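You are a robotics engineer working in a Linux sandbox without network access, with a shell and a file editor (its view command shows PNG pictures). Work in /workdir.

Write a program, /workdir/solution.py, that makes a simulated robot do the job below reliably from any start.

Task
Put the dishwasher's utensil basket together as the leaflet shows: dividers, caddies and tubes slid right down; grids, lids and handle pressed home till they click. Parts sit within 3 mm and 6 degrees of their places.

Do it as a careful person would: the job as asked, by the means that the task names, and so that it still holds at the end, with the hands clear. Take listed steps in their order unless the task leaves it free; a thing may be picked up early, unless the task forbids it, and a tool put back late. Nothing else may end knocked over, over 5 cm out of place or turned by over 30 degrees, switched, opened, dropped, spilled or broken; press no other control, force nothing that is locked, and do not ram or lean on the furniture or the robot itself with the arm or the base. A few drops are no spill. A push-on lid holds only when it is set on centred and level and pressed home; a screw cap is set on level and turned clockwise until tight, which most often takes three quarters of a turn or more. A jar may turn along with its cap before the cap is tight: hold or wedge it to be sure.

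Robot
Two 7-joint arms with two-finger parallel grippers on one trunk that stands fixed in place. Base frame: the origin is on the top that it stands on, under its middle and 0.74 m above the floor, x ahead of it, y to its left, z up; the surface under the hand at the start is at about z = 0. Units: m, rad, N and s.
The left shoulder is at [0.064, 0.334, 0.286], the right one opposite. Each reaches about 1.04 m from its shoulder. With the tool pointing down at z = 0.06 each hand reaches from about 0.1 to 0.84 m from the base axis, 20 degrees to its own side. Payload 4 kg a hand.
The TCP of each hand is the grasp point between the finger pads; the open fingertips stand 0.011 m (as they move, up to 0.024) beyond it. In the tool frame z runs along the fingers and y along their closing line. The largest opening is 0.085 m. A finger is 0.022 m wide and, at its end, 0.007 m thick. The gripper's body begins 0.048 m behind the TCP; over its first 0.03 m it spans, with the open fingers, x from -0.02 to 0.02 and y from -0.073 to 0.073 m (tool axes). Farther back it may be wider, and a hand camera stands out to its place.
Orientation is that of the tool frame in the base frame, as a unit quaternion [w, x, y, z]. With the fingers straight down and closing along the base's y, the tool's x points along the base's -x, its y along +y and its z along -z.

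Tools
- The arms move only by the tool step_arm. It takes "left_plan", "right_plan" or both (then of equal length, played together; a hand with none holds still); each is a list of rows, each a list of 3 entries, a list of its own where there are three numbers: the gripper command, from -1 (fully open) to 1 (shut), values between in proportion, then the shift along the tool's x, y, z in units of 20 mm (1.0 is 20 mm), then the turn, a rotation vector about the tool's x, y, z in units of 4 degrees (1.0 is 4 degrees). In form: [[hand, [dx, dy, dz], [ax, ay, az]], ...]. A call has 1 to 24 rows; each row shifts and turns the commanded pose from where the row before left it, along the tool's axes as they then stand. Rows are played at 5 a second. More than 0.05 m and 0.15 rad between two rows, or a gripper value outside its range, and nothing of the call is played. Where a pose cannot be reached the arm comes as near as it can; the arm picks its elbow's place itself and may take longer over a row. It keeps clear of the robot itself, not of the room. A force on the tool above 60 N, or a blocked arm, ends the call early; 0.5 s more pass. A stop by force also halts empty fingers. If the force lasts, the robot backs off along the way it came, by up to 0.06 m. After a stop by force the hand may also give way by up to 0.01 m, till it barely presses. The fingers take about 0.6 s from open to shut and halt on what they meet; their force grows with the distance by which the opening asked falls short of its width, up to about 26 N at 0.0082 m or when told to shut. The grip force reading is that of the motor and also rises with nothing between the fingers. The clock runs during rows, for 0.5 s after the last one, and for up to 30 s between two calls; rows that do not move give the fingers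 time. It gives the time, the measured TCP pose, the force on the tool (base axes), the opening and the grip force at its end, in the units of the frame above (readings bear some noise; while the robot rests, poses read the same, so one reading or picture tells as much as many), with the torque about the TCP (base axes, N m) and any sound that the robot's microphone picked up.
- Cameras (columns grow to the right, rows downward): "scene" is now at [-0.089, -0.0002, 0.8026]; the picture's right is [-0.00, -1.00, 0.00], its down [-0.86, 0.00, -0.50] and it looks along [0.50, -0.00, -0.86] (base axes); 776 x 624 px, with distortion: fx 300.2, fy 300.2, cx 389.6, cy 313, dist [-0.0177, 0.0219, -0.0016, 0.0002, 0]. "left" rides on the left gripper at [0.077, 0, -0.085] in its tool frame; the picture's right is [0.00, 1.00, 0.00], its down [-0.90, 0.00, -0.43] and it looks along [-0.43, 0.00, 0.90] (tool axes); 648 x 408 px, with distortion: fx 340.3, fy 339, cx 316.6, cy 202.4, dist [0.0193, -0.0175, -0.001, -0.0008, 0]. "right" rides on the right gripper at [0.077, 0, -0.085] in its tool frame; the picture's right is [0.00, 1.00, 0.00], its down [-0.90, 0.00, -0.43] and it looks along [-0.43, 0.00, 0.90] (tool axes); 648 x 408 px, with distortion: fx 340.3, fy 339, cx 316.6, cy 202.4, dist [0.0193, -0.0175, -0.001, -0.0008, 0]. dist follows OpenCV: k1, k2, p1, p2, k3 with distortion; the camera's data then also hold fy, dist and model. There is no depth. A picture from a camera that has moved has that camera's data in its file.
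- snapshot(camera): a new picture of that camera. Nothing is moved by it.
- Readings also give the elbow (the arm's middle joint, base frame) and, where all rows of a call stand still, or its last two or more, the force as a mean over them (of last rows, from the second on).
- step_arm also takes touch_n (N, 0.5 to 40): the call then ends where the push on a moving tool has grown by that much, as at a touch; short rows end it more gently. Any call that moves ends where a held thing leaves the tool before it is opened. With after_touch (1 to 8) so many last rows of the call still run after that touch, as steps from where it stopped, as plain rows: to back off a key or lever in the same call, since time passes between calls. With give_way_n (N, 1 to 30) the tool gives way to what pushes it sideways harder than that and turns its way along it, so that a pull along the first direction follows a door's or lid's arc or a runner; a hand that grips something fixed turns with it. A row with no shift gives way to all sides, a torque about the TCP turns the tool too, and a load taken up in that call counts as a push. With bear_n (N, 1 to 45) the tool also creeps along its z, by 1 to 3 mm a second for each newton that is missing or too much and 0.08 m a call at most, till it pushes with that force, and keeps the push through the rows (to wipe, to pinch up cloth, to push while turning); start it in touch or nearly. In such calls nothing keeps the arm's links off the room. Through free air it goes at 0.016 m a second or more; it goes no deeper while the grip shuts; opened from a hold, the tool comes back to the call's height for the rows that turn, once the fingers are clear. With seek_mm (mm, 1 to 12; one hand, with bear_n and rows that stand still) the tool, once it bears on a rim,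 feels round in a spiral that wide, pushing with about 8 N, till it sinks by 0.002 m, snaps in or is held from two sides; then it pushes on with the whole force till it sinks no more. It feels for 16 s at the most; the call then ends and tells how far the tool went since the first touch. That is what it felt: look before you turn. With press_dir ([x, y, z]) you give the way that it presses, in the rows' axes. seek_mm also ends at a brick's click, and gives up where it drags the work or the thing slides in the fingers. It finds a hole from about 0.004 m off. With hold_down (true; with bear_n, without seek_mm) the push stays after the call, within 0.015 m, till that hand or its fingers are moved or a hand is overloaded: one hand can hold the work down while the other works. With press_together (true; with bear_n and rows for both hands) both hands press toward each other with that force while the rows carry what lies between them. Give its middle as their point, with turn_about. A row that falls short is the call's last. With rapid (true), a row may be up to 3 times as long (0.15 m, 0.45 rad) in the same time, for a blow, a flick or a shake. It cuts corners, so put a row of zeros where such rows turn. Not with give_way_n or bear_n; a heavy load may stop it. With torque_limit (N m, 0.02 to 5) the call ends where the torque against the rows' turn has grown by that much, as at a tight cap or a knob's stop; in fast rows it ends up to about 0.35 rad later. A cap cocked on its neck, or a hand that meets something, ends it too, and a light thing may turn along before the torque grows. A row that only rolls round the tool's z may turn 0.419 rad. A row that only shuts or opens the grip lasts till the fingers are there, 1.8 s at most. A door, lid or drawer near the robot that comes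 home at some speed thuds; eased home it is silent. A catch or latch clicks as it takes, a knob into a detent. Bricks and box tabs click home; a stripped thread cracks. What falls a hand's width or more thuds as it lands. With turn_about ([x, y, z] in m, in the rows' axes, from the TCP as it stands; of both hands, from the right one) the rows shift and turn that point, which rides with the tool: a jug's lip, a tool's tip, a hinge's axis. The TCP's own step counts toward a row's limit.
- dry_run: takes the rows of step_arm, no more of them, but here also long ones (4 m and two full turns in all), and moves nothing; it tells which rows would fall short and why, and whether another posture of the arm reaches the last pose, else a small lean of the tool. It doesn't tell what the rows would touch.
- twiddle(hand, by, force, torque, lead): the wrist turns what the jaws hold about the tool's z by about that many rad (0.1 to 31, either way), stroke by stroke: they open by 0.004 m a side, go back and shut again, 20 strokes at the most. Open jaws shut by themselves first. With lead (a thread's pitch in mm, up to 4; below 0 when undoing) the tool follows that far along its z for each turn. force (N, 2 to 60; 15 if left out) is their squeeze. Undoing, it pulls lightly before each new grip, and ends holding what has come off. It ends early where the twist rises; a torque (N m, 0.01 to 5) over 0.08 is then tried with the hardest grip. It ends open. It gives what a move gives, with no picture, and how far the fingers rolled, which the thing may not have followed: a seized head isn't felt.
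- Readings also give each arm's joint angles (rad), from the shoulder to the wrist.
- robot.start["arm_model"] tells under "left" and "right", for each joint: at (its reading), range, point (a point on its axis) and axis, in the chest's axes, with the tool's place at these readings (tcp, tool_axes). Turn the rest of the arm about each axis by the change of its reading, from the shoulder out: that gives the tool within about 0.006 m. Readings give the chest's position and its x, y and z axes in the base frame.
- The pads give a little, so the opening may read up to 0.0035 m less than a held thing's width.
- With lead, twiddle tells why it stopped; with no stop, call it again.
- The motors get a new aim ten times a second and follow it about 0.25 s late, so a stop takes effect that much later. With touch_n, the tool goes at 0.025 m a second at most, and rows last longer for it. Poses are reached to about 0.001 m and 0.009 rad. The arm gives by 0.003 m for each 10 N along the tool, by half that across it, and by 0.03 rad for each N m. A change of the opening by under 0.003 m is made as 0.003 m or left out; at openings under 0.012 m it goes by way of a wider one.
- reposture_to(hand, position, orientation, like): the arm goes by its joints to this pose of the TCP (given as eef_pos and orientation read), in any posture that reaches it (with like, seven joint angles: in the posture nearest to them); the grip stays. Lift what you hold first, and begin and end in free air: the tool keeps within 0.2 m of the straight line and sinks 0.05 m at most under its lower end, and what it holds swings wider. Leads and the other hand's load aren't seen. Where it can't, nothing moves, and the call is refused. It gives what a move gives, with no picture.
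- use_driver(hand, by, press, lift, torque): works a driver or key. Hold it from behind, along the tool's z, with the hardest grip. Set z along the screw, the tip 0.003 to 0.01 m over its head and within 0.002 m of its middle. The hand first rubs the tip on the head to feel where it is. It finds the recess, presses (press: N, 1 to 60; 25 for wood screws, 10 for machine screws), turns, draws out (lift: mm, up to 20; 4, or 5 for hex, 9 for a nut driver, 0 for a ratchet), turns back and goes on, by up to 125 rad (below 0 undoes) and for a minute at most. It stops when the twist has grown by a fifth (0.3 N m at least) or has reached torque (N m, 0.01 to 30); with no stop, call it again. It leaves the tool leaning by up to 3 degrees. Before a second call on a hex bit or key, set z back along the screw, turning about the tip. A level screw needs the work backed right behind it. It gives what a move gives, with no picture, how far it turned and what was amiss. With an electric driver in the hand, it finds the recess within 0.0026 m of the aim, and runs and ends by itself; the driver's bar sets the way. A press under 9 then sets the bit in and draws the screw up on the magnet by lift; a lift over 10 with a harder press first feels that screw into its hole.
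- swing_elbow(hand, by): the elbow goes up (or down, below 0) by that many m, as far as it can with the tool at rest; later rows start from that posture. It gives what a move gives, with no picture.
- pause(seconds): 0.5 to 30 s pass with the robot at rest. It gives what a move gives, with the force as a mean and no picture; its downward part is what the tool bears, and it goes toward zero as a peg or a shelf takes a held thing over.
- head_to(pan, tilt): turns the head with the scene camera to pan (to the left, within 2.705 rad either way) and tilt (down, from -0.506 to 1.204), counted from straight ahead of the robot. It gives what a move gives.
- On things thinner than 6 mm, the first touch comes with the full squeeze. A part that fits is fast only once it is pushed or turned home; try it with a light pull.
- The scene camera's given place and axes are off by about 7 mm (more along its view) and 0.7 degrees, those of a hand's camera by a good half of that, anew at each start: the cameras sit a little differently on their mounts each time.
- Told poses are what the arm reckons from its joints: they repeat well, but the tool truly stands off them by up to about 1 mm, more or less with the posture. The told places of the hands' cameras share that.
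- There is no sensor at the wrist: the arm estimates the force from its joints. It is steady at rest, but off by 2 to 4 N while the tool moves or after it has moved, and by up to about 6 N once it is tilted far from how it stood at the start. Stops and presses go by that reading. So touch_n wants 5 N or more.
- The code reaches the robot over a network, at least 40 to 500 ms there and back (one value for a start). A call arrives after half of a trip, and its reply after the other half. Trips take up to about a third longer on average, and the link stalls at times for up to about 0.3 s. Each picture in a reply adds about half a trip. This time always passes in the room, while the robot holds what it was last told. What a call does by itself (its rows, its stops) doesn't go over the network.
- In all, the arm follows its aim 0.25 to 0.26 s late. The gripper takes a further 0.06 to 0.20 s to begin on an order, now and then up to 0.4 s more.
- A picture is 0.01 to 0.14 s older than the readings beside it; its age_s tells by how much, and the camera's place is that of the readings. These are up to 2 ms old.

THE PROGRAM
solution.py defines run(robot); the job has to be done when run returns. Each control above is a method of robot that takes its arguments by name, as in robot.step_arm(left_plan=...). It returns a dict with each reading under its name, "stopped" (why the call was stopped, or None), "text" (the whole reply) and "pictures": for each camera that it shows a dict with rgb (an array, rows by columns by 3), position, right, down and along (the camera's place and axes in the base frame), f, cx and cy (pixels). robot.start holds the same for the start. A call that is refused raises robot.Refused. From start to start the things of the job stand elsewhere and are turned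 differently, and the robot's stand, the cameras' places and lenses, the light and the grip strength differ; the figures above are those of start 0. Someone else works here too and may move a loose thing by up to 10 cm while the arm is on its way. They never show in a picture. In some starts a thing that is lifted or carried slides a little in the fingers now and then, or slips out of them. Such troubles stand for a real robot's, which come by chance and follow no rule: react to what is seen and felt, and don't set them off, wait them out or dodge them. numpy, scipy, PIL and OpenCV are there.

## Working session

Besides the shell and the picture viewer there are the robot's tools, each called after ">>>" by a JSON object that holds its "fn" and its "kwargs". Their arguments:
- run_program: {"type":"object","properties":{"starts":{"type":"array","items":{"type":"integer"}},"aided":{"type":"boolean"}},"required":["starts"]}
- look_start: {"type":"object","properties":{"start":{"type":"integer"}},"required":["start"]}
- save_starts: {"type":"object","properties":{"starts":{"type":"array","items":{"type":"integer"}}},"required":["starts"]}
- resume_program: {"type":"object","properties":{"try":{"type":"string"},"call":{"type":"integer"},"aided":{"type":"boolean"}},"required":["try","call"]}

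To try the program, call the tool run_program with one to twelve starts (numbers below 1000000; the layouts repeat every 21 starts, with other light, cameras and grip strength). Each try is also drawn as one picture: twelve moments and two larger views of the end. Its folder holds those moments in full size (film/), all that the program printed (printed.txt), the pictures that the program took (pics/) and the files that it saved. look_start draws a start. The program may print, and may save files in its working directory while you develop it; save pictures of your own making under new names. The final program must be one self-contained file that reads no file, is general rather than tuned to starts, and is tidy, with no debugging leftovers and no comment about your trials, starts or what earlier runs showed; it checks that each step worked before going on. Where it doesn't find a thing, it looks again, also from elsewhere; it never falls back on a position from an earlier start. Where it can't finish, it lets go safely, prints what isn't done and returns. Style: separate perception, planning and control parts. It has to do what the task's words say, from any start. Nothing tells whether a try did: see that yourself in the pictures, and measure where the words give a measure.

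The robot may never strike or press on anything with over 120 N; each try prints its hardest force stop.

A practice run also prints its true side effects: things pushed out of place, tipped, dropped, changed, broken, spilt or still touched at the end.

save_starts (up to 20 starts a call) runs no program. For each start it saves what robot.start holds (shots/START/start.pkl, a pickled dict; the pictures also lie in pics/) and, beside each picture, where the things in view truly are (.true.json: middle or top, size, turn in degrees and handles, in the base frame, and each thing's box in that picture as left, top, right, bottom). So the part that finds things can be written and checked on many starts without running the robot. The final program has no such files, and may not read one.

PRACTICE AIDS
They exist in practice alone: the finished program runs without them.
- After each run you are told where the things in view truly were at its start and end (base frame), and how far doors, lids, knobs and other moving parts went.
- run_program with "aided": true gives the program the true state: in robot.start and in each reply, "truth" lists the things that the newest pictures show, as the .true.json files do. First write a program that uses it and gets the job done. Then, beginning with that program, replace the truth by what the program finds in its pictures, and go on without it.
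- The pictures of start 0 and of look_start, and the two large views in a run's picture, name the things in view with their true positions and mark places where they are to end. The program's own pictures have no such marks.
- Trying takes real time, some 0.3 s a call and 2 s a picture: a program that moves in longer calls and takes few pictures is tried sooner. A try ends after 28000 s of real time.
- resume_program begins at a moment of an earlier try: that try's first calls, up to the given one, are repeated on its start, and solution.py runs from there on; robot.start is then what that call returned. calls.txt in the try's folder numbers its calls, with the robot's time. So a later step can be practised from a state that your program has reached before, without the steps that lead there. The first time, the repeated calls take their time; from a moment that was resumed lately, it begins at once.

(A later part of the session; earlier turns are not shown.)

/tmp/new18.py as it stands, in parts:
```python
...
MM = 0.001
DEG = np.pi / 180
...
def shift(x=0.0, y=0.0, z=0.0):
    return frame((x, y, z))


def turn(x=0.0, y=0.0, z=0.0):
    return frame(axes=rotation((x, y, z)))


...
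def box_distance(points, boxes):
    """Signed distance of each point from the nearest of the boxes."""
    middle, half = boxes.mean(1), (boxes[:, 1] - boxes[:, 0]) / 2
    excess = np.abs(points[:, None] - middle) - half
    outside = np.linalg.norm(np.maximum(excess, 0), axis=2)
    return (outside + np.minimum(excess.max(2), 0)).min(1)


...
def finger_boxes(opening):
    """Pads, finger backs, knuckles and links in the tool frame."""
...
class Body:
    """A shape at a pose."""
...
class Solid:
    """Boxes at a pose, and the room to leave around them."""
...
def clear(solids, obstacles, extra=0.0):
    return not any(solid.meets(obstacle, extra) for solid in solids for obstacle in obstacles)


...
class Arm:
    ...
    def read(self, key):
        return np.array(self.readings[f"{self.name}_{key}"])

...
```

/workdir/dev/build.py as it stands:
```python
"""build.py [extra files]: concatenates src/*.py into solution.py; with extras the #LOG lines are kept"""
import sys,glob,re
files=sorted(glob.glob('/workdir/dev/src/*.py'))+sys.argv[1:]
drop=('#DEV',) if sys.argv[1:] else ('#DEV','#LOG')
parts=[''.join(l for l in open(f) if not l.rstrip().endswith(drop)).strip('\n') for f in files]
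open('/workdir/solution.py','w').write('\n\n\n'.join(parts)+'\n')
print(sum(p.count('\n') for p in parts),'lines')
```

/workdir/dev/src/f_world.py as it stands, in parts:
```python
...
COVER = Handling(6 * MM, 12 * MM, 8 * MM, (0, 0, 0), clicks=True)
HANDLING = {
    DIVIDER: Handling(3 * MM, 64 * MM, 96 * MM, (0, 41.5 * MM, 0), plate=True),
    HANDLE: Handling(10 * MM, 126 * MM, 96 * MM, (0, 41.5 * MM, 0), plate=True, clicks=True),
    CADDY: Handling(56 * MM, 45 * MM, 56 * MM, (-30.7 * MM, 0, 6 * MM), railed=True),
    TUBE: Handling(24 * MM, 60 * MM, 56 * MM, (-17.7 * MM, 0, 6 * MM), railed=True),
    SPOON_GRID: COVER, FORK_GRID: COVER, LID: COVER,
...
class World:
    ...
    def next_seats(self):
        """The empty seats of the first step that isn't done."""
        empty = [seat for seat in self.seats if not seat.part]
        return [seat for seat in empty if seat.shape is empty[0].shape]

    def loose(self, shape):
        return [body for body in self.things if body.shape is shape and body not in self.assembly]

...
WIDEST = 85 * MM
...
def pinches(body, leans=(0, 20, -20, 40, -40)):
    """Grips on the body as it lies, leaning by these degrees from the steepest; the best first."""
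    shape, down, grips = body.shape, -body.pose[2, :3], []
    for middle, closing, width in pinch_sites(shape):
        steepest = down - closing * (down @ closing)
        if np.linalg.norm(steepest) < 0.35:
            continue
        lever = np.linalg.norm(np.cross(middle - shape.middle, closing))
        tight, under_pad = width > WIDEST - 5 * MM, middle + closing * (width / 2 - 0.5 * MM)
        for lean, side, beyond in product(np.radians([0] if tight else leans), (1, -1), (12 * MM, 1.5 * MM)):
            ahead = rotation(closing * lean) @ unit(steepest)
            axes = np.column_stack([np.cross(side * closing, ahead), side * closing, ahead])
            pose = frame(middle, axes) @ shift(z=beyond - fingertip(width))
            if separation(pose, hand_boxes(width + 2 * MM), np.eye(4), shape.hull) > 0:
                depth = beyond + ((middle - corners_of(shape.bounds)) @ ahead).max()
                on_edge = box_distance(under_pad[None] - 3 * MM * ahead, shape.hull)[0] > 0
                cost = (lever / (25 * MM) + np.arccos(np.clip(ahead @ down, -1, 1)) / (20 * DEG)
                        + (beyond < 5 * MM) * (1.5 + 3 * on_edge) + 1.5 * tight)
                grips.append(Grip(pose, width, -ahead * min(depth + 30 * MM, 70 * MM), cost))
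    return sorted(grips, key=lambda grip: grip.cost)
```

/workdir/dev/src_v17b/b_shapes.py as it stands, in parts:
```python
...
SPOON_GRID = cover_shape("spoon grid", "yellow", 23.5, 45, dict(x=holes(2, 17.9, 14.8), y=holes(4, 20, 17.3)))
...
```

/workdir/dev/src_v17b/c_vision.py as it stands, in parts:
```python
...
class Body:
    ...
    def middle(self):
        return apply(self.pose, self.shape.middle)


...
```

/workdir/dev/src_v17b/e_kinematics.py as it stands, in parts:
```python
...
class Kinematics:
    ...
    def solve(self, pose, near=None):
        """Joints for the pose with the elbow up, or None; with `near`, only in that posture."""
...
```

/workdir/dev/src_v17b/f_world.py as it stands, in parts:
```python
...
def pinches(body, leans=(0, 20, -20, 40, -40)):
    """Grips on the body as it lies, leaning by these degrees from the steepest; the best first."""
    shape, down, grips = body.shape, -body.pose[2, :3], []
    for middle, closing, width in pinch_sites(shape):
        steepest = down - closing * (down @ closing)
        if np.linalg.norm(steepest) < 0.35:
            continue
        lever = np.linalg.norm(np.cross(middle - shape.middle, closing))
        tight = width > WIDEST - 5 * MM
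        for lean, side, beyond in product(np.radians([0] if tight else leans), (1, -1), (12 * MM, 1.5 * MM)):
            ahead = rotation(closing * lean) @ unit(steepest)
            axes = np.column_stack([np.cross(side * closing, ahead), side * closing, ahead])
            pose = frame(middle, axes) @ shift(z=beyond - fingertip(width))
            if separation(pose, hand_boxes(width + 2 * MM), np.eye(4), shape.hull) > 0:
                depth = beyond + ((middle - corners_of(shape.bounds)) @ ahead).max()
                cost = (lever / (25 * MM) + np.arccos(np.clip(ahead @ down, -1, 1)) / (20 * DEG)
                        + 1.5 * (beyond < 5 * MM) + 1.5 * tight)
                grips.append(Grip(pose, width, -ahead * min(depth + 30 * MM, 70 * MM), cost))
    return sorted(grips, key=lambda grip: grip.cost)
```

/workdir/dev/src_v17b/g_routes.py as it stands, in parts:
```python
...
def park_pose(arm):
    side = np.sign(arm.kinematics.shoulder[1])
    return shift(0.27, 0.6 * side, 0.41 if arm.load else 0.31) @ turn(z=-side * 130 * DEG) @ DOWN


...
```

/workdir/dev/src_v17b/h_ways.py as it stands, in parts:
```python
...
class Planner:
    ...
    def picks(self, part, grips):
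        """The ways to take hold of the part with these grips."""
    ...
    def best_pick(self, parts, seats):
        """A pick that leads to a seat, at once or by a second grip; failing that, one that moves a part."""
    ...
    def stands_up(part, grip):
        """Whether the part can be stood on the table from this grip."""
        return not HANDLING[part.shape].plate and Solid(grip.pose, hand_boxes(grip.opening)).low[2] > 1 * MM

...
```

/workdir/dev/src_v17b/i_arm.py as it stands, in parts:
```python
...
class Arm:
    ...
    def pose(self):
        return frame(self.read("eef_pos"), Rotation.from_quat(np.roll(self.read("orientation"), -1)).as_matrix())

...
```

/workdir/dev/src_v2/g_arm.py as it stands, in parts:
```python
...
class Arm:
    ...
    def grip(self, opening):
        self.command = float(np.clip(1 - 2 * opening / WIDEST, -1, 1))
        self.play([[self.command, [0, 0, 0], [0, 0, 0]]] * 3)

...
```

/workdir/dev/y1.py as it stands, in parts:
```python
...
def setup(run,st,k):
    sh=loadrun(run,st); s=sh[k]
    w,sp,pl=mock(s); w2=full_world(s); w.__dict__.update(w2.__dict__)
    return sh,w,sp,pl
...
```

```bash
cd /workdir/dev; cat mock.py; cat > p1.py <<'EOF'
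from y1 import *
for run,st,k in ((55,20,44),(55,41,46),(55,62,48),(55,83,50),(36,100,46)):
    sh,w,sp,pl=setup(run,st,k)
    part=min(w.loose(SPOON_GRID),key=lambda p:p.middle[0]); print('=====',st,part.middle*1e3,part.pose[:3,2])
    for a in sp.arms: a.joints=a.kinematics.solve(park_pose(a))
    G=pinches(part)
    print(' grips',[(round(g.width*1e3),round(float(g.cost),1)) for g in G if round(g.width*1e3)==33][:10])
    print(' picks',[(p.arm.name[0],round(p.grip.width*1e3),round(float(p.grip.cost),1),round(float(p.cost),1),round(np.degrees(np.arccos(-(part.pose@p.grip.pose)[2,2]))),pl.stands_up(part,p.grip)) for p in islice(pl.picks(part,G),14)])
    p=pl.best_pick([part],w.next_seats()); print(' best',p and (p.arm.name,round(p.grip.width*1e3),p.cost))
EOF
python3 p1.py 2>&1 | cut -c1-600
```

```text
from sh import *
class MockArm:
    def __init__(s,name,shot):
        s.name=name; s.kinematics=KIN[name]; s.joints=np.array(shot['joints'][name]); s.opening=shot['openings'][name]; s.load=None; s.grip=None
        s.pose=s.aim=s.kinematics.forward(s.joints)[0]
        s.camera=frame((0.077,0,-0.085),squared_up(np.column_stack([[0,1,0],[-0.9,0,-0.43],[-0.43,0,0.9]])))
    @property
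    def held(s): return inverse(s.grip.pose)
def mock(shot):
    w=World(); w.things=world_of(shot); w.basket=w.things[0]
    sp=Space(w,[MockArm(n,shot) for n in ('left','right')]); sp.unknown=[]
    return w,sp,Planner(w,sp)
def why(sp,arm,poses,opening,without):
    obs=sp.obstacles(arm,without,parked=True); j=None
    for n,pose in enumerate(poses):
        j=arm.kinematics.solve(pose,j)
        if j is None: return f'no ik at {n}'
        for i,s in enumerate(arm_solids(arm,j,opening)):
            for k,o in enumerate(obs+[base_solid(arm)]*(i>1)):
                if s.meets(o): return f'pose {n} solid {i} obstacle {k}/{len(obs)} at {np.round((o.low+o.high)/2,2)} sep {s.gap(o)*1e3:.1f}'
    return 'ok'
===== 20 [ 179.19 -186.49   17.27] [-0.09 -0.01  1.  ]
 grips [(33, 1.8), (33, 1.8), (33, 2.7), (33, 2.7), (33, 2.7), (33, 2.7)]
 picks [('r', 33, 2.7, 2.7, 20, np.True_), ('l', 33, 2.7, 4.2, 20, np.True_), ('r', 33, 2.7, 3.7, 20, np.True_), ('l', 33, 2.7, 4.2, 20, np.True_), ('l', 47, 5.0, 6.5, 1, np.True_), ('l', 47, 5.0, 6.5, 1, np.True_), ('l', 47, 5.9, 7.4, 1, np.True_), ('l', 47, 5.9, 7.4, 1, np.True_), ('r', 47, 6.0, 6.0, 20, np.True_), ('l', 47, 6.0, 7.5, 20, np.True_), ('r', 47, 6.0, 7.0, 20, np.True_), ('l', 47, 6.0, 7.5, 20, np.True_), ('r', 47, 6.9, 7.8, 20, np.True_), ('l', 47, 6.9, 8.4, 20, np.True_)]
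 best ('right', 33, np.float64(2.7207771439658166))
===== 41 [ 178.38 -185.7    16.67] [-0.09 -0.    1.  ]
 grips [(33, 1.8), (33, 1.8), (33, 2.7), (33, 2.7), (33, 2.7), (33, 2.7)]
 picks [('r', 33, 2.7, 2.7, 20, np.True_), ('l', 33, 2.7, 4.2, 20, np.True_), ('r', 33, 2.7, 3.7, 20, np.True_), ('l', 33, 2.7, 4.2, 20, np.True_), ('l', 47, 5.0, 6.5, 1, np.True_), ('l', 47, 5.0, 6.5, 1, np.True_), ('l', 47, 5.9, 7.4, 1, np.True_), ('l', 47, 5.9, 7.4, 1, np.True_), ('r', 47, 6.0, 6.0, 20, np.True_), ('l', 47, 6.0, 7.5, 20, np.True_), ('r', 47, 6.0, 7.0, 20, np.True_), ('l', 47, 6.0, 7.5, 20, np.True_), ('r', 47, 6.9, 7.8, 20, np.True_), ('l', 47, 6.9, 8.4, 20, np.True_)]
 best ('right', 33, np.float64(2.721035071053932))
===== 62 [ 180.17 -185.2    17.58] [-0.09 -0.01  1.  ]
 grips [(33, 1.8), (33, 1.8), (33, 2.7), (33, 2.7), (33, 2.7), (33, 2.7)]
 picks [('r', 33, 2.7, 2.7, 20, np.True_), ('l', 33, 2.7, 4.2, 20, np.True_), ('r', 33, 2.7, 3.7, 20, np.True_), ('l', 33, 2.7, 4.2, 20, np.True_), ('l', 47, 5.0, 6.5, 1, np.True_), ('l', 47, 5.0, 6.5, 1, np.True_), ('l', 47, 5.9, 7.4, 1, np.True_), ('l', 47, 5.9, 7.4, 1, np.True_), ('r', 47, 6.0, 6.0, 20, np.True_), ('l', 47, 6.0, 7.5, 20, np.True_), ('r', 47, 6.0, 7.0, 20, np.True_), ('l', 47, 6.0, 7.5, 20, np.True_), ('r', 47, 6.9, 7.8, 20, np.True_), ('l', 47, 6.9, 8.4, 20, np.True_)]
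 best ('right', 33, np.float64(2.720834406612632))
===== 83 [ 179.51 -187.1    17.06] [-0.09 -0.    1.  ]
 grips [(33, 1.8), (33, 1.8), (33, 2.7), (33, 2.7), (33, 2.7), (33, 2.7)]
 picks [('l', 6, 2.2, 5.2, 5, np.True_), ('r', 33, 2.7, 2.7, 20, np.True_), ('l', 33, 2.7, 4.2, 20, np.True_), ('r', 33, 2.7, 3.7, 20, np.True_), ('l', 33, 2.7, 4.2, 20, np.True_), ('l', 47, 5.0, 6.5, 1, np.True_), ('l', 47, 5.0, 6.5, 1, np.True_), ('l', 47, 5.9, 7.4, 1, np.True_), ('l', 47, 5.9, 7.4, 1, np.True_), ('r', 47, 6.0, 6.0, 20, np.True_), ('l', 47, 6.0, 7.5, 20, np.True_), ('r', 47, 6.0, 7.0, 20, np.True_), ('l', 47, 6.0, 7.5, 20, np.True_), ('r', 47, 6.9, 7.8, 20, np.True_)]
 best ('left', 6, np.float64(5.241062043695003))
===== 100 [ 172.29 -177.11   17.18] [-0.08 -0.    1.  ]
 grips [(33, 1.8), (33, 1.8), (33, 2.7), (33, 2.7), (33, 2.7), (33, 2.7)]
 picks [('r', 33, 2.7, 2.7, 20, np.True_), ('l', 33, 2.7, 4.2, 20, np.True_), ('r', 33, 2.7, 3.6, 20, np.True_), ('l', 33, 2.7, 4.2, 20, np.True_), ('l', 47, 5.0, 6.5, 1, np.True_), ('l', 47, 5.0, 6.5, 1, np.True_), ('l', 47, 5.9, 7.4, 1, np.True_), ('l', 47, 5.9, 7.4, 1, np.True_), ('r', 47, 6.9, 7.7, 20, np.True_), ('l', 47, 6.9, 8.4, 20, np.True_), ('l', 47, 6.9, 8.4, 20, np.True_), ('r', 47, 6.9, 9.2, 20, np.True_), ('r', 47, 7.9, 7.9, 40, np.True_), ('l', 47, 7.9, 9.4, 40, np.True_)]
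 best ('right', 33, np.float64(2.721344367303478))
```

```bash
cd /workdir/dev; cat > /tmp/rank.py <<'EOF'
import numpy as np, old17 as O, new18 as N
for name,p in (('SPOON_GRID',0),('SPOON_GRID',90),('SPOON_GRID',180),('LID',0),('LID',180),('HANDLE','y'),('DIVIDER','y'),('CADDY',0),('CADDY',90),('CADDY','y'),('CADDY',180),('TUBE',0),('TUBE',90)):
    out=[]
    for M in (O,N):
        R=M.turn(y=np.pi/2) if p=='y' else M.turn(x=np.radians(p)); S=getattr(M,name)
        R=M.shift(z=-M.Solid(R,S.hull).low[2]+0.0015)@R
        g=[k for k in M.pinches(M.Body(S,R)) if M.clear([M.Solid(R@k.pose,M.finger_boxes(k.width))],[M.TABLE])]
        best={}
        for k in g: best.setdefault(round(k.width*1e3),round(float(k.cost),1))
        out.append(best)
    print(name,p,out[0],'->',out[1] if out[0]!=out[1] else 'same')
EOF
python3 - <<'EOF'
f='/workdir/dev/src/f_world.py'; s=open(f).read()
old="""                on_edge = box_distance(under_pad[None] - 3 * MM * ahead, shape.hull)[0] > 0
                cost = (lever / (25 * MM) + np.arccos(np.clip(ahead @ down, -1, 1)) / (20 * DEG)
                        + (beyond < 5 * MM) * (1.5 + 3 * on_edge) + 1.5 * tight)
"""
new="""                cost = (lever / (25 * MM) + np.arccos(np.clip(ahead @ down, -1, 1)) / (20 * DEG)
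                        + (beyond < 5 * MM) * (1.5 + 3 * on_brim) + 1.5 * tight)
"""
assert s.count(old)==1; s=s.replace(old,new)
old="        tight, under_pad = width > WIDEST - 5 * MM, middle + closing * (width / 2 - 0.5 * MM)\n"
assert s.count(old)==1
s=s.replace(old,"""        tight = width > WIDEST - 5 * MM
        on_brim = HANDLING.get(shape) is COVER and width > 45 * MM      # too thin for the fingers' very tips
""")
open(f,'w').write(s)
EOF
diff src_v17b/f_world.py src/f_world.py; grep -n "^HANDLING" -B12 -A10 src/f_world.py; python3 build.py; cp ../solution.py /tmp/new18.py; python3 lint.py; awk 'length>120' ../solution.py | wc -l; cp clean_v17.py ../solution.py; (cd /tmp; python3 rank.py); python3 p1.py | grep -E "=====|best"
```

```text
199a200
>         on_brim = HANDLING.get(shape) is COVER and width > 45 * MM      # too thin for the fingers' very tips
207c208
<                         + 1.5 * (beyond < 5 * MM) + 1.5 * tight)
---
>                         + (beyond < 5 * MM) * (1.5 + 3 * on_brim) + 1.5 * tight)
16-    mouth: float            # height above its seat at which it enters
17-    key: tuple              # the point that has to meet the mouth
18-    plate: bool = False     # goes into slots; held by its faces
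19-    railed: bool = False    # goes into a channel; only one way round
20-    clicks: bool = False
21-
22-    @property
23-    def turns(self):
24-        return [np.eye(4)] if self.railed else [np.eye(4), HALF_TURN]
25-
26-
27-COVER = Handling(6 * MM, 12 * MM, 8 * MM, (0, 0, 0), clicks=True)
28:HANDLING = {
29-    DIVIDER: Handling(3 * MM, 64 * MM, 96 * MM, (0, 41.5 * MM, 0), plate=True),
30-    HANDLE: Handling(10 * MM, 126 * MM, 96 * MM, (0, 41.5 * MM, 0), plate=True, clicks=True),
31-    CADDY: Handling(56 * MM, 45 * MM, 56 * MM, (-30.7 * MM, 0, 6 * MM), railed=True),
32-    TUBE: Handling(24 * MM, 60 * MM, 56 * MM, (-17.7 * MM, 0, 6 * MM), railed=True),
33-    SPOON_GRID: COVER, FORK_GRID: COVER, LID: COVER,
34-}
35-INNER_PARTS = (DIVIDER, SPOON_GRID, FORK_GRID)      # these go in before anything hangs on the basket
36-POURED_PARTS = (DIVIDER, SPOON_GRID)                # these may fall deeper into it than the fingers reach
37-
38-
2994 lines
unused def __len__
unused local search row
unused local search row
unused local detour tree
unused local detour tree
['open']
0
SPOON_GRID 0 {33: 1.7, 6: 1.9, 47: 2.0} -> {33: 1.7, 6: 1.9, 47: 5.0}
SPOON_GRID 90 {47: 0.5, 18: 3.8, 3: 4.2} -> same
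SPOON_GRID 180 {47: 0.5, 3: 2.0, 40: 3.1, 83: 3.5} -> {47: 0.5, 3: 2.0, 40: 3.1, 83: 6.5}
LID 0 {50: 1.6, 33: 1.7, 6: 1.9, 56: 2.0} -> {33: 1.7, 6: 1.9, 50: 4.6, 56: 5.0}
LID 180 {50: 0.1, 56: 0.5, 3: 2.1, 49: 2.1, 43: 2.5} -> {50: 0.1, 56: 0.5, 3: 2.1, 43: 2.5, 49: 5.1}
HANDLE y {14: 1.9, 83: 3.3, 76: 3.8} -> same
DIVIDER y {83: 3.0} -> same
CADDY 0 {10: 0.4, 3: 0.4, 57: 0.4, 56: 0.5, 50: 1.1} -> same
CADDY 90 {57: 0.4, 70: 0.8, 50: 1.1} -> same
CADDY y {56: 0.5, 70: 0.8, 54: 2.4, 20: 2.6, 3: 4.7} -> same
CADDY 180 {57: 0.4, 56: 0.5, 50: 1.1} -> same
TUBE 0 {31: 0.4, 23: 0.4, 20: 0.7} -> same
TUBE 90 {80: 1.7, 31: 1.9, 23: 4.7} -> same
===== 20 [ 179.19 -186.49   17.27] [-0.09 -0.01  1.  ]
 best ('right', 33, np.float64(2.7207771439658166))
===== 41 [ 178.38 -185.7    16.67] [-0.09 -0.    1.  ]
 best ('right', 33, np.float64(2.721035071053932))
===== 62 [ 180.17 -185.2    17.58] [-0.09 -0.01  1.  ]
 best ('right', 33, np.float64(2.720834406612632))
===== 83 [ 179.51 -187.1    17.06] [-0.09 -0.    1.  ]
 best ('left', 6, np.float64(5.241062043695003))
===== 100 [ 172.29 -177.11   17.18] [-0.08 -0.    1.  ]
 best ('right', 33, np.float64(2.721344367303478))
```

```bash
cd /workdir/dev; python3 build.py; cp ../solution.py clean_v18.py; cp -r src src_v18; diff clean_v17.py ../solution.py
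```

```text
2994 lines
1580a1581
>         on_brim = HANDLING.get(shape) is COVER and width > 45 * MM      # too thin for the fingers' very tips
1588c1589
<                         + 1.5 * (beyond < 5 * MM) + 1.5 * tight)
---
>                         + (beyond < 5 * MM) * (1.5 + 3 * on_brim) + 1.5 * tight)
```

>>> {"fn": "run_program", "kwargs": {"starts": [104,79,46,48,50,51], "aided": false}}

```text
start 104: the program ran to its end; ended at 1131 s after 633 calls; force stops 0; side effects: none; picture: runs/056_start104/film.png
truly, at the start (base frame, m): utensil basket middle [0.438, 0.116, 0.05], turned -102.0 degrees; basket divider middle [0.409, 0.523, 0.052], turned -90.0 degrees; side caddy middle [0.26, 0.501, 0.039], turned 0.0 degrees; chopstick tube middle [0.456, -0.14, 0.044], turned -180.0 degrees; basket divider middle [0.409, 0.448, 0.052], turned -90.0 degrees; side caddy middle [0.239, 0.42, 0.039], turned 171.0 degrees; chopstick tube middle [0.456, -0.22, 0.044], turned -180.0 degrees; caddy lid middle [0.36, -0.18, 0.017], turned -90.0 degrees; fork grid middle [0.204, -0.085, 0.017], turned 31.0 degrees; spoon grid middle [0.18, -0.186, 0.017], turned 103.0 degrees; caddy lid middle [0.36, -0.258, 0.017], turned -90.0 degrees; fork grid middle [0.245, -0.258, 0.017], turned -90.0 degrees; spoon grid middle [0.37, -0.102, 0.017], turned -90.0 degrees; basket handle middle [0.41, 0.371, 0.082], turned -90.0 degrees; utensil basket leaflet middle [0.64, 0.135, 0.133], turned -90.0 degrees; grid tray middle [0.34, -0.18, 0.006], turned -90.0 degrees
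truly, at the end (base frame, m): utensil basket middle [0.439, 0.116, 0.05], turned -102.0 degrees; basket divider middle [0.454, 0.166, 0.052], turned -102.0 degrees; side caddy middle [0.416, -0.013, 0.035], turned -102.0 degrees; chopstick tube middle [0.373, 0.076, 0.04], turned 168.0 degrees; basket divider middle [0.432, 0.064, 0.052], turned -102.0 degrees; side caddy middle [0.47, 0.243, 0.035], turned 78.0 degrees; chopstick tube middle [0.394, 0.178, 0.04], turned 168.0 degrees; caddy lid middle [0.416, -0.017, 0.075], turned -102.0 degrees; fork grid middle [0.427, 0.039, 0.105], turned -102.0 degrees; spoon grid middle [0.448, 0.14, 0.105], turned -102.0 degrees; caddy lid middle [0.471, 0.246, 0.075], turned 78.0 degrees; fork grid middle [0.459, 0.191, 0.105], turned -102.0 degrees; spoon grid middle [0.437, 0.089, 0.105], turned -102.0 degrees; basket handle middle [0.443, 0.115, 0.082], turned -102.0 degrees; checked napkin middle [0.13, -0.519, 0.017], its own corners [[0.077, -0.516, 0.025], [0.139, -0.607, 0.003], [0.106, -0.561, 0.032], [0.07, -0.408, 0.003]], 19% lying open; divider tray middle [0.349, 0.447, 0.012], turned -90.0 degrees
The basket is put together.

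start 79: the program ran to its end; ended at 1275 s after 645 calls; force stops 0; side effects: none; picture: runs/056_start79/film.png
truly, at the start (base frame, m): utensil basket middle [0.427, 0.082, 0.05], turned -96.0 degrees; basket divider middle [0.416, 0.5, 0.052], turned -87.0 degrees; chopstick tube middle [0.456, -0.14, 0.044], turned -180.0 degrees; basket divider middle [0.42, 0.425, 0.052], turned -87.0 degrees; side caddy middle [0.315, 0.355, 0.039], turned -46.0 degrees; chopstick tube middle [0.456, -0.22, 0.044], turned -180.0 degrees; caddy lid middle [0.36, -0.18, 0.017], turned -90.0 degrees; fork grid middle [0.245, -0.102, 0.017], turned -90.0 degrees; spoon grid middle [0.172, -0.178, 0.016], turned -74.0 degrees; caddy lid middle [0.36, -0.258, 0.017], turned -90.0 degrees; fork grid middle [0.245, -0.258, 0.017], turned -90.0 degrees; spoon grid middle [0.37, -0.102, 0.017], turned -90.0 degrees; basket handle middle [0.424, 0.349, 0.082], turned -87.0 degrees; utensil basket leaflet middle [0.635, 0.057, 0.133], turned -91.0 degrees; grid tray middle [0.34, -0.18, 0.006], turned -90.0 degrees
truly, at the end (base frame, m): utensil basket middle [0.427, 0.114, 0.05], turned -96.0 degrees; basket divider middle [0.436, 0.166, 0.052], turned -96.0 degrees; side caddy middle [0.418, -0.016, 0.035], turned -96.0 degrees; chopstick tube middle [0.364, 0.067, 0.04], turned 174.0 degrees; basket divider middle [0.425, 0.061, 0.052], turned -96.0 degrees; side caddy middle [0.443, 0.244, 0.035], turned 84.0 degrees; chopstick tube middle [0.374, 0.172, 0.04], turned 174.0 degrees; caddy lid middle [0.417, -0.02, 0.075], turned 84.0 degrees; fork grid middle [0.422, 0.036, 0.105], turned 84.0 degrees; spoon grid middle [0.433, 0.139, 0.105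], turned 84.0 degrees; caddy lid middle [0.444, 0.247, 0.075], turned -96.0 degrees; fork grid middle [0.438, 0.191, 0.105], turned -96.0 degrees; spoon grid middle [0.428, 0.088, 0.105], turned -96.0 degrees; basket handle middle [0.43, 0.114, 0.082], turned 84.0 degrees; checked napkin middle [0.13, -0.519, 0.017], its own corners [[0.077, -0.516, 0.025], [0.139, -0.607, 0.003], [0.106, -0.561, 0.032], [0.07, -0.408, 0.003]], 19% lying open; divider tray middle [0.36, 0.422, 0.012], turned -87.0 degrees
The basket is put together.

start 46: the program ran to its end; ended at 1187 s after 641 calls; force stops 0; side effects: none; picture: runs/056_start46/film.png
truly, at the start (base frame, m): utensil basket middle [0.428, 0.142, 0.05], turned -89.0 degrees; basket divider middle [0.402, 0.513, 0.052], turned -86.0 degrees; side caddy middle [0.29, 0.507, 0.039], turned 127.0 degrees; chopstick tube middle [0.456, -0.14, 0.044], turned -180.0 degrees; basket divider middle [0.407, 0.438, 0.052], turned -86.0 degrees; side caddy middle [0.325, 0.359, 0.039], turned -80.0 degrees; chopstick tube middle [0.456, -0.22, 0.044], turned -180.0 degrees; caddy lid middle [0.36, -0.18, 0.017], turned -90.0 degrees; fork grid middle [0.177, -0.102, 0.017], turned -74.0 degrees; spoon grid middle [0.245, -0.18, 0.017], turned -90.0 degrees; caddy lid middle [0.36, -0.258, 0.017], turned -90.0 degrees; fork grid middle [0.245, -0.258, 0.017], turned -90.0 degrees; spoon grid middle [0.37, -0.102, 0.017], turned -90.0 degrees; basket handle middle [0.413, 0.362, 0.082], turned -86.0 degrees; utensil basket leaflet middle [0.64, 0.239, 0.133], turned -90.0 degrees; grid tray middle [0.34, -0.18, 0.006], turned -90.0 degrees
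truly, at the end (base frame, m): utensil basket middle [0.426, 0.139, 0.05], turned -90.0 degrees; basket divider middle [0.429, 0.191, 0.052], turned -90.0 degrees; side caddy middle [0.43, 0.008, 0.035], turned -90.0 degrees; chopstick tube middle [0.369, 0.087, 0.04], turned 180.0 degrees; basket divider middle [0.429, 0.087, 0.052], turned -90.0 degrees; side caddy middle [0.43, 0.27, 0.035], turned 90.0 degrees; chopstick tube middle [0.369, 0.191, 0.04], turned 180.0 degrees; caddy lid middle [0.43, 0.005, 0.075], turned 90.0 degrees; fork grid middle [0.43, 0.217, 0.105], turned -90.0 degrees; spoon grid middle [0.43, 0.165, 0.105], turned 90.0 degrees; caddy lid middle [0.43, 0.273, 0.075], turned -90.0 degrees; fork grid middle [0.429, 0.061, 0.105], turned -90.0 degrees; spoon grid middle [0.429, 0.113, 0.105], turned -90.0 degrees; basket handle middle [0.429, 0.139, 0.082], turned 90.0 degrees; checked napkin middle [0.13, -0.519, 0.017], its own corners [[0.077, -0.516, 0.025], [0.139, -0.607, 0.003], [0.106, -0.561, 0.032], [0.07, -0.408, 0.003]], 19% lying open; divider tray middle [0.348, 0.434, 0.012], turned -86.0 degrees
The basket is put together.

start 48: the program ran to its end; ended at 1197 s after 645 calls; force stops 0; side effects: none; picture: runs/056_start48/film.png
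truly, at the start (base frame, m): utensil basket middle [0.457, 0.126, 0.05], turned -88.0 degrees; basket divider middle [0.417, 0.51, 0.052], turned -95.0 degrees; side caddy middle [0.268, 0.503, 0.039], turned -5.0 degrees; chopstick tube middle [0.456, -0.14, 0.044], turned -180.0 degrees; basket divider middle [0.411, 0.436, 0.052], turned -95.0 degrees; side caddy middle [0.225, 0.387, 0.039], turned 71.0 degrees; chopstick tube middle [0.456, -0.22, 0.044], turned -180.0 degrees; caddy lid middle [0.36, -0.18, 0.017], turned -90.0 degrees; fork grid middle [0.245, -0.102, 0.017], turned -90.0 degrees; spoon grid middle [0.245, -0.18, 0.017], turned -90.0 degrees; caddy lid middle [0.36, -0.258, 0.017], turned -90.0 degrees; fork grid middle [0.245, -0.258, 0.017], turned -90.0 degrees; spoon grid middle [0.37, -0.102, 0.017], turned -90.0 degrees; basket handle middle [0.405, 0.36, 0.082], turned -95.0 degrees; utensil basket leaflet middle [0.64, 0.135, 0.133], turned -90.0 degrees; grid tray middle [0.34, -0.18, 0.006], turned -90.0 degrees
truly, at the end (base frame, m): utensil basket middle [0.455, 0.125, 0.05], turned -88.0 degrees; basket divider middle [0.46, 0.073, 0.052], turned -88.0 degrees; side caddy middle [0.463, -0.005, 0.035], turned -88.0 degrees; chopstick tube middle [0.399, 0.072, 0.04], turned -178.0 degrees; basket divider middle [0.457, 0.177, 0.052], turned -88.0 degrees; side caddy middle [0.455, 0.256, 0.035], turned 92.0 degrees; chopstick tube middle [0.396, 0.176, 0.04], turned -178.0 degrees; caddy lid middle [0.463, -0.009, 0.075], turned 92.0 degrees; fork grid middle [0.461, 0.047, 0.105], turned 92.0 degrees; spoon grid middle [0.457, 0.151, 0.105], turned 92.0 degrees; caddy lid middle [0.455, 0.259, 0.075], turned -88.0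 degrees; fork grid middle [0.456, 0.203, 0.105], turned -88.0 degrees; spoon grid middle [0.459, 0.099, 0.105], turned -88.0 degrees; basket handle middle [0.458, 0.125, 0.082], turned 92.0 degrees; checked napkin middle [0.13, -0.519, 0.017], its own corners [[0.077, -0.516, 0.025], [0.139, -0.607, 0.003], [0.106, -0.561, 0.032], [0.07, -0.408, 0.003]], 19% lying open; divider tray middle [0.351, 0.44, 0.012], turned -95.0 degrees
The basket is put together.

start 50: the program ran to its end; ended at 1330 s after 641 calls; force stops 0; side effects: none; picture: runs/056_start50/film.png
truly, at the start (base frame, m): utensil basket middle [0.451, 0.161, 0.05], turned -92.0 degrees; basket divider middle [0.384, 0.519, 0.052], turned -89.0 degrees; side caddy middle [0.236, 0.495, 0.039], turned 1.0 degrees; chopstick tube middle [0.456, -0.14, 0.044], turned -180.0 degrees; basket divider middle [0.386, 0.444, 0.052], turned -89.0 degrees; side caddy middle [0.265, 0.413, 0.039], turned -130.0 degrees; chopstick tube middle [0.456, -0.22, 0.044], turned -180.0 degrees; caddy lid middle [0.36, -0.18, 0.017], turned -90.0 degrees; fork grid middle [0.245, -0.102, 0.017], turned -90.0 degrees; spoon grid middle [0.245, -0.18, 0.017], turned -90.0 degrees; caddy lid middle [0.36, -0.258, 0.017], turned -90.0 degrees; fork grid middle [0.245, -0.258, 0.017], turned -90.0 degrees; spoon grid middle [0.37, -0.102, 0.017], turned -90.0 degrees; basket handle middle [0.388, 0.368, 0.082], turned -89.0 degrees; utensil basket leaflet middle [0.63, 0.224, 0.133], turned -89.0 degrees; grid tray middle [0.34, -0.18, 0.006], turned -90.0 degrees
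truly, at the end (base frame, m): utensil basket middle [0.451, 0.159, 0.05], turned -93.0 degrees; basket divider middle [0.457, 0.211, 0.052], turned -93.0 degrees; side caddy middle [0.449, 0.028, 0.035], turned -93.0 degrees; chopstick tube middle [0.392, 0.11, 0.04], turned 177.0 degrees; basket divider middle [0.453, 0.107, 0.052], turned -92.0 degrees; side caddy middle [0.461, 0.289, 0.035], turned 87.0 degrees; chopstick tube middle [0.396, 0.214, 0.04], turned 177.0 degrees; caddy lid middle [0.449, 0.024, 0.075], turned 87.0 degrees; fork grid middle [0.451, 0.081, 0.105], turned -93.0 degrees; spoon grid middle [0.456, 0.185, 0.105], turned 87.0 degrees; caddy lid middle [0.461, 0.293, 0.075], turned 87.0 degrees; fork grid middle [0.458, 0.236, 0.105], turned -93.0 degrees; spoon grid middle [0.453, 0.133, 0.105], turned -93.0 degrees; basket handle middle [0.455, 0.159, 0.082], turned -93.0 degrees; checked napkin middle [0.13, -0.519, 0.017], its own corners [[0.077, -0.516, 0.025], [0.139, -0.607, 0.003], [0.106, -0.561, 0.032], [0.07, -0.408, 0.003]], 19% lying open; divider tray middle [0.326, 0.443, 0.012], turned -89.0 degrees
The basket is put together.

start 51: the program ran to its end; ended at 1277 s after 626 calls; force stops 0; side effects: none; picture: runs/056_start51/film.png
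truly, at the start (base frame, m): utensil basket middle [0.438, 0.193, 0.05], turned 87.0 degrees; basket divider middle [0.4, 0.525, 0.052], turned -90.0 degrees; side caddy middle [0.291, 0.517, 0.039], turned -23.0 degrees; chopstick tube middle [0.456, -0.14, 0.044], turned -180.0 degrees; basket divider middle [0.4, 0.45, 0.052], turned -90.0 degrees; side caddy middle [0.301, 0.417, 0.039], turned 130.0 degrees; chopstick tube middle [0.456, -0.22, 0.044], turned -180.0 degrees; caddy lid middle [0.36, -0.18, 0.017], turned -90.0 degrees; fork grid middle [0.245, -0.102, 0.017], turned -90.0 degrees; spoon grid middle [0.245, -0.18, 0.017], turned -90.0 degrees; caddy lid middle [0.36, -0.258, 0.017], turned -90.0 degrees; fork grid middle [0.245, -0.258, 0.017], turned -90.0 degrees; spoon grid middle [0.37, -0.102, 0.017], turned -90.0 degrees; basket handle middle [0.4, 0.374, 0.082], turned -90.0 degrees; utensil basket leaflet middle [0.625, 0.153, 0.133], turned -87.0 degrees; grid tray middle [0.34, -0.18, 0.006], turned -90.0 degrees
truly, at the end (base frame, m): utensil basket middle [0.43, 0.158, 0.05], turned 88.0 degrees; basket divider middle [0.425, 0.106, 0.052], turned 88.0 degrees; side caddy middle [0.432, 0.289, 0.035], turned 88.0 degrees; chopstick tube middle [0.486, 0.104, 0.04], turned -2.0 degrees; basket divider middle [0.429, 0.21, 0.052], turned -92.0 degrees; side caddy middle [0.421, 0.028, 0.035], turned -92.0 degrees; chopstick tube middle [0.49, 0.208, 0.04], turned -2.0 degrees; caddy lid middle [0.421, 0.024, 0.075], turned 88.0 degrees; fork grid middle [0.423, 0.08, 0.105], turned -92.0 degrees; spoon grid middle [0.428, 0.184, 0.105], turned 88.0 degrees; caddy lid middle [0.432, 0.292, 0.075], turned 88.0 degrees; fork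 grid middle [0.43, 0.236, 0.105], turned 88.0 degrees; spoon grid middle [0.425, 0.132, 0.105], turned -92.0 degrees; basket handle middle [0.426, 0.158, 0.082], turned -92.0 degrees; checked napkin middle [0.13, -0.519, 0.017], its own corners [[0.077, -0.516, 0.025], [0.139, -0.607, 0.003], [0.106, -0.561, 0.032], [0.07, -0.408, 0.003]], 19% lying open; divider tray middle [0.34, 0.45, 0.012], turned -90.0 degrees
The basket is put together.
```

```bash
cd /workdir; cat > /tmp/e56.txt <<'EOF'
104 : utensil basket middle [0.439, 0.116, 0.05], turned -102.0 degrees; basket divider middle [0.454, 0.166, 0.052], turned -102.0 degrees; side caddy middle [0.416, -0.013, 0.035], turned -102.0 degrees; chopstick tube middle [0.373, 0.076, 0.04], turned 168.0 degrees; basket divider middle [0.432, 0.064, 0.052], turned -102.0 degrees; side caddy middle [0.47, 0.243, 0.035], turned 78.0 degrees; chopstick tube middle [0.394, 0.178, 0.04], turned 168.0 degrees; caddy lid middle [0.416, -0.017, 0.075], turned -102.0 degrees; fork grid middle [0.427, 0.039, 0.105], turned -102.0 degrees; spoon grid middle [0.448, 0.14, 0.105], turned -102.0 degrees; caddy lid middle [0.471, 0.246, 0.075], turned 78.0 degrees; fork grid middle [0.459, 0.191, 0.105], turned -102.0 degrees; spoon grid middle [0.437, 0.089, 0.105], turned -102.0 degrees; basket handle middle [0.443, 0.115, 0.082], turned -102.0 degrees
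79 : utensil basket middle [0.427, 0.114, 0.05], turned -96.0 degrees; basket divider middle [0.436, 0.166, 0.052], turned -96.0 degrees; side caddy middle [0.418, -0.016, 0.035], turned -96.0 degrees; chopstick tube middle [0.364, 0.067, 0.04], turned 174.0 degrees; basket divider middle [0.425, 0.061, 0.052], turned -96.0 degrees; side caddy middle [0.443, 0.244, 0.035], turned 84.0 degrees; chopstick tube middle [0.374, 0.172, 0.04], turned 174.0 degrees; caddy lid middle [0.417, -0.02, 0.075], turned 84.0 degrees; fork grid middle [0.422, 0.036, 0.105], turned 84.0 degrees; spoon grid middle [0.433, 0.139, 0.105], turned 84.0 degrees; caddy lid middle [0.444, 0.247, 0.075], turned -96.0 degrees; fork grid middle [0.438, 0.191, 0.105], turned -96.0 degrees; spoon grid middle [0.428, 0.088, 0.105], turned -96.0 degrees; basket handle middle [0.43, 0.114, 0.082], turned 84.0 degrees
46 : utensil basket middle [0.426, 0.139, 0.05], turned -90.0 degrees; basket divider middle [0.429, 0.191, 0.052], turned -90.0 degrees; side caddy middle [0.43, 0.008, 0.035], turned -90.0 degrees; chopstick tube middle [0.369, 0.087, 0.04], turned 180.0 degrees; basket divider middle [0.429, 0.087, 0.052], turned -90.0 degrees; side caddy middle [0.43, 0.27, 0.035], turned 90.0 degrees; chopstick tube middle [0.369, 0.191, 0.04], turned 180.0 degrees; caddy lid middle [0.43, 0.005, 0.075], turned 90.0 degrees; fork grid middle [0.43, 0.217, 0.105], turned -90.0 degrees; spoon grid middle [0.43, 0.165, 0.105], turned 90.0 degrees; caddy lid middle [0.43, 0.273, 0.075], turned -90.0 degrees; fork grid middle [0.429, 0.061, 0.105], turned -90.0 degrees; spoon grid middle [0.429, 0.113, 0.105], turned -90.0 degrees; basket handle middle [0.429, 0.139, 0.082], turned 90.0 degrees
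48 : utensil basket middle [0.455, 0.125, 0.05], turned -88.0 degrees; basket divider middle [0.46, 0.073, 0.052], turned -88.0 degrees; side caddy middle [0.463, -0.005, 0.035], turned -88.0 degrees; chopstick tube middle [0.399, 0.072, 0.04], turned -178.0 degrees; basket divider middle [0.457, 0.177, 0.052], turned -88.0 degrees; side caddy middle [0.455, 0.256, 0.035], turned 92.0 degrees; chopstick tube middle [0.396, 0.176, 0.04], turned -178.0 degrees; caddy lid middle [0.463, -0.009, 0.075], turned 92.0 degrees; fork grid middle [0.461, 0.047, 0.105], turned 92.0 degrees; spoon grid middle [0.457, 0.151, 0.105], turned 92.0 degrees; caddy lid middle [0.455, 0.259, 0.075], turned -88.0 degrees; fork grid middle [0.456, 0.203, 0.105], turned -88.0 degrees; spoon grid middle [0.459, 0.099, 0.105], turned -88.0 degrees; basket handle middle [0.458, 0.125, 0.082], turned 92.0 degrees
50 : utensil basket middle [0.451, 0.159, 0.05], turned -93.0 degrees; basket divider middle [0.457, 0.211, 0.052], turned -93.0 degrees; side caddy middle [0.449, 0.028, 0.035], turned -93.0 degrees; chopstick tube middle [0.392, 0.11, 0.04], turned 177.0 degrees; basket divider middle [0.453, 0.107, 0.052], turned -92.0 degrees; side caddy middle [0.461, 0.289, 0.035], turned 87.0 degrees; chopstick tube middle [0.396, 0.214, 0.04], turned 177.0 degrees; caddy lid middle [0.449, 0.024, 0.075], turned 87.0 degrees; fork grid middle [0.451, 0.081, 0.105], turned -93.0 degrees; spoon grid middle [0.456, 0.185, 0.105], turned 87.0 degrees; caddy lid middle [0.461, 0.293, 0.075], turned 87.0 degrees; fork grid middle [0.458, 0.236, 0.105], turned -93.0 degrees; spoon grid middle [0.453, 0.133, 0.105], turned -93.0 degrees; basket handle middle [0.455, 0.159, 0.082], turned -93.0 degrees
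51 : utensil basket middle [0.43, 0.158, 0.05], turned 88.0 degrees; basket divider middle [0.425, 0.106, 0.052], turned 88.0 degrees; side caddy middle [0.432, 0.289, 0.035], turned 88.0 degrees; chopstick tube middle [0.486, 0.104, 0.04], turned -2.0 degrees; basket divider middle [0.429, 0.21, 0.052], turned -92.0 degrees; side caddy middle [0.421, 0.028, 0.035], turned -92.0 degrees; chopstick tube middle [0.49, 0.208, 0.04], turned -2.0 degrees; caddy lid middle [0.421, 0.024, 0.075], turned 88.0 degrees; fork grid middle [0.423, 0.08, 0.105], turned -92.0 degrees; spoon grid middle [0.428, 0.184, 0.105], turned 88.0 degrees; caddy lid middle [0.432, 0.292, 0.075], turned 88.0 degrees; fork grid middle [0.43, 0.236, 0.105], turned 88.0 degrees; spoon grid middle [0.425, 0.132, 0.105], turned -92.0 degrees; basket handle middle [0.426, 0.158, 0.082], turned -92.0 degrees
EOF
python3 dev/check.py < /tmp/e56.txt; cmp solution.py dev/clean_v18.py && echo same
```

```text
104 13 of 13 seats; worst 2.0 mm (chopstick tube), 0 deg
79 13 of 13 seats; worst 1.4 mm (chopstick tube), 0 deg
46 13 of 13 seats; worst 1.1 mm (chopstick tube), 0 deg
48 13 of 13 seats; worst 1.4 mm (chopstick tube), 0 deg
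50 13 of 13 seats; worst 1.7 mm (chopstick tube), 1 deg
51 13 of 13 seats; worst 1.2 mm (caddy lid), 0 deg
same
```

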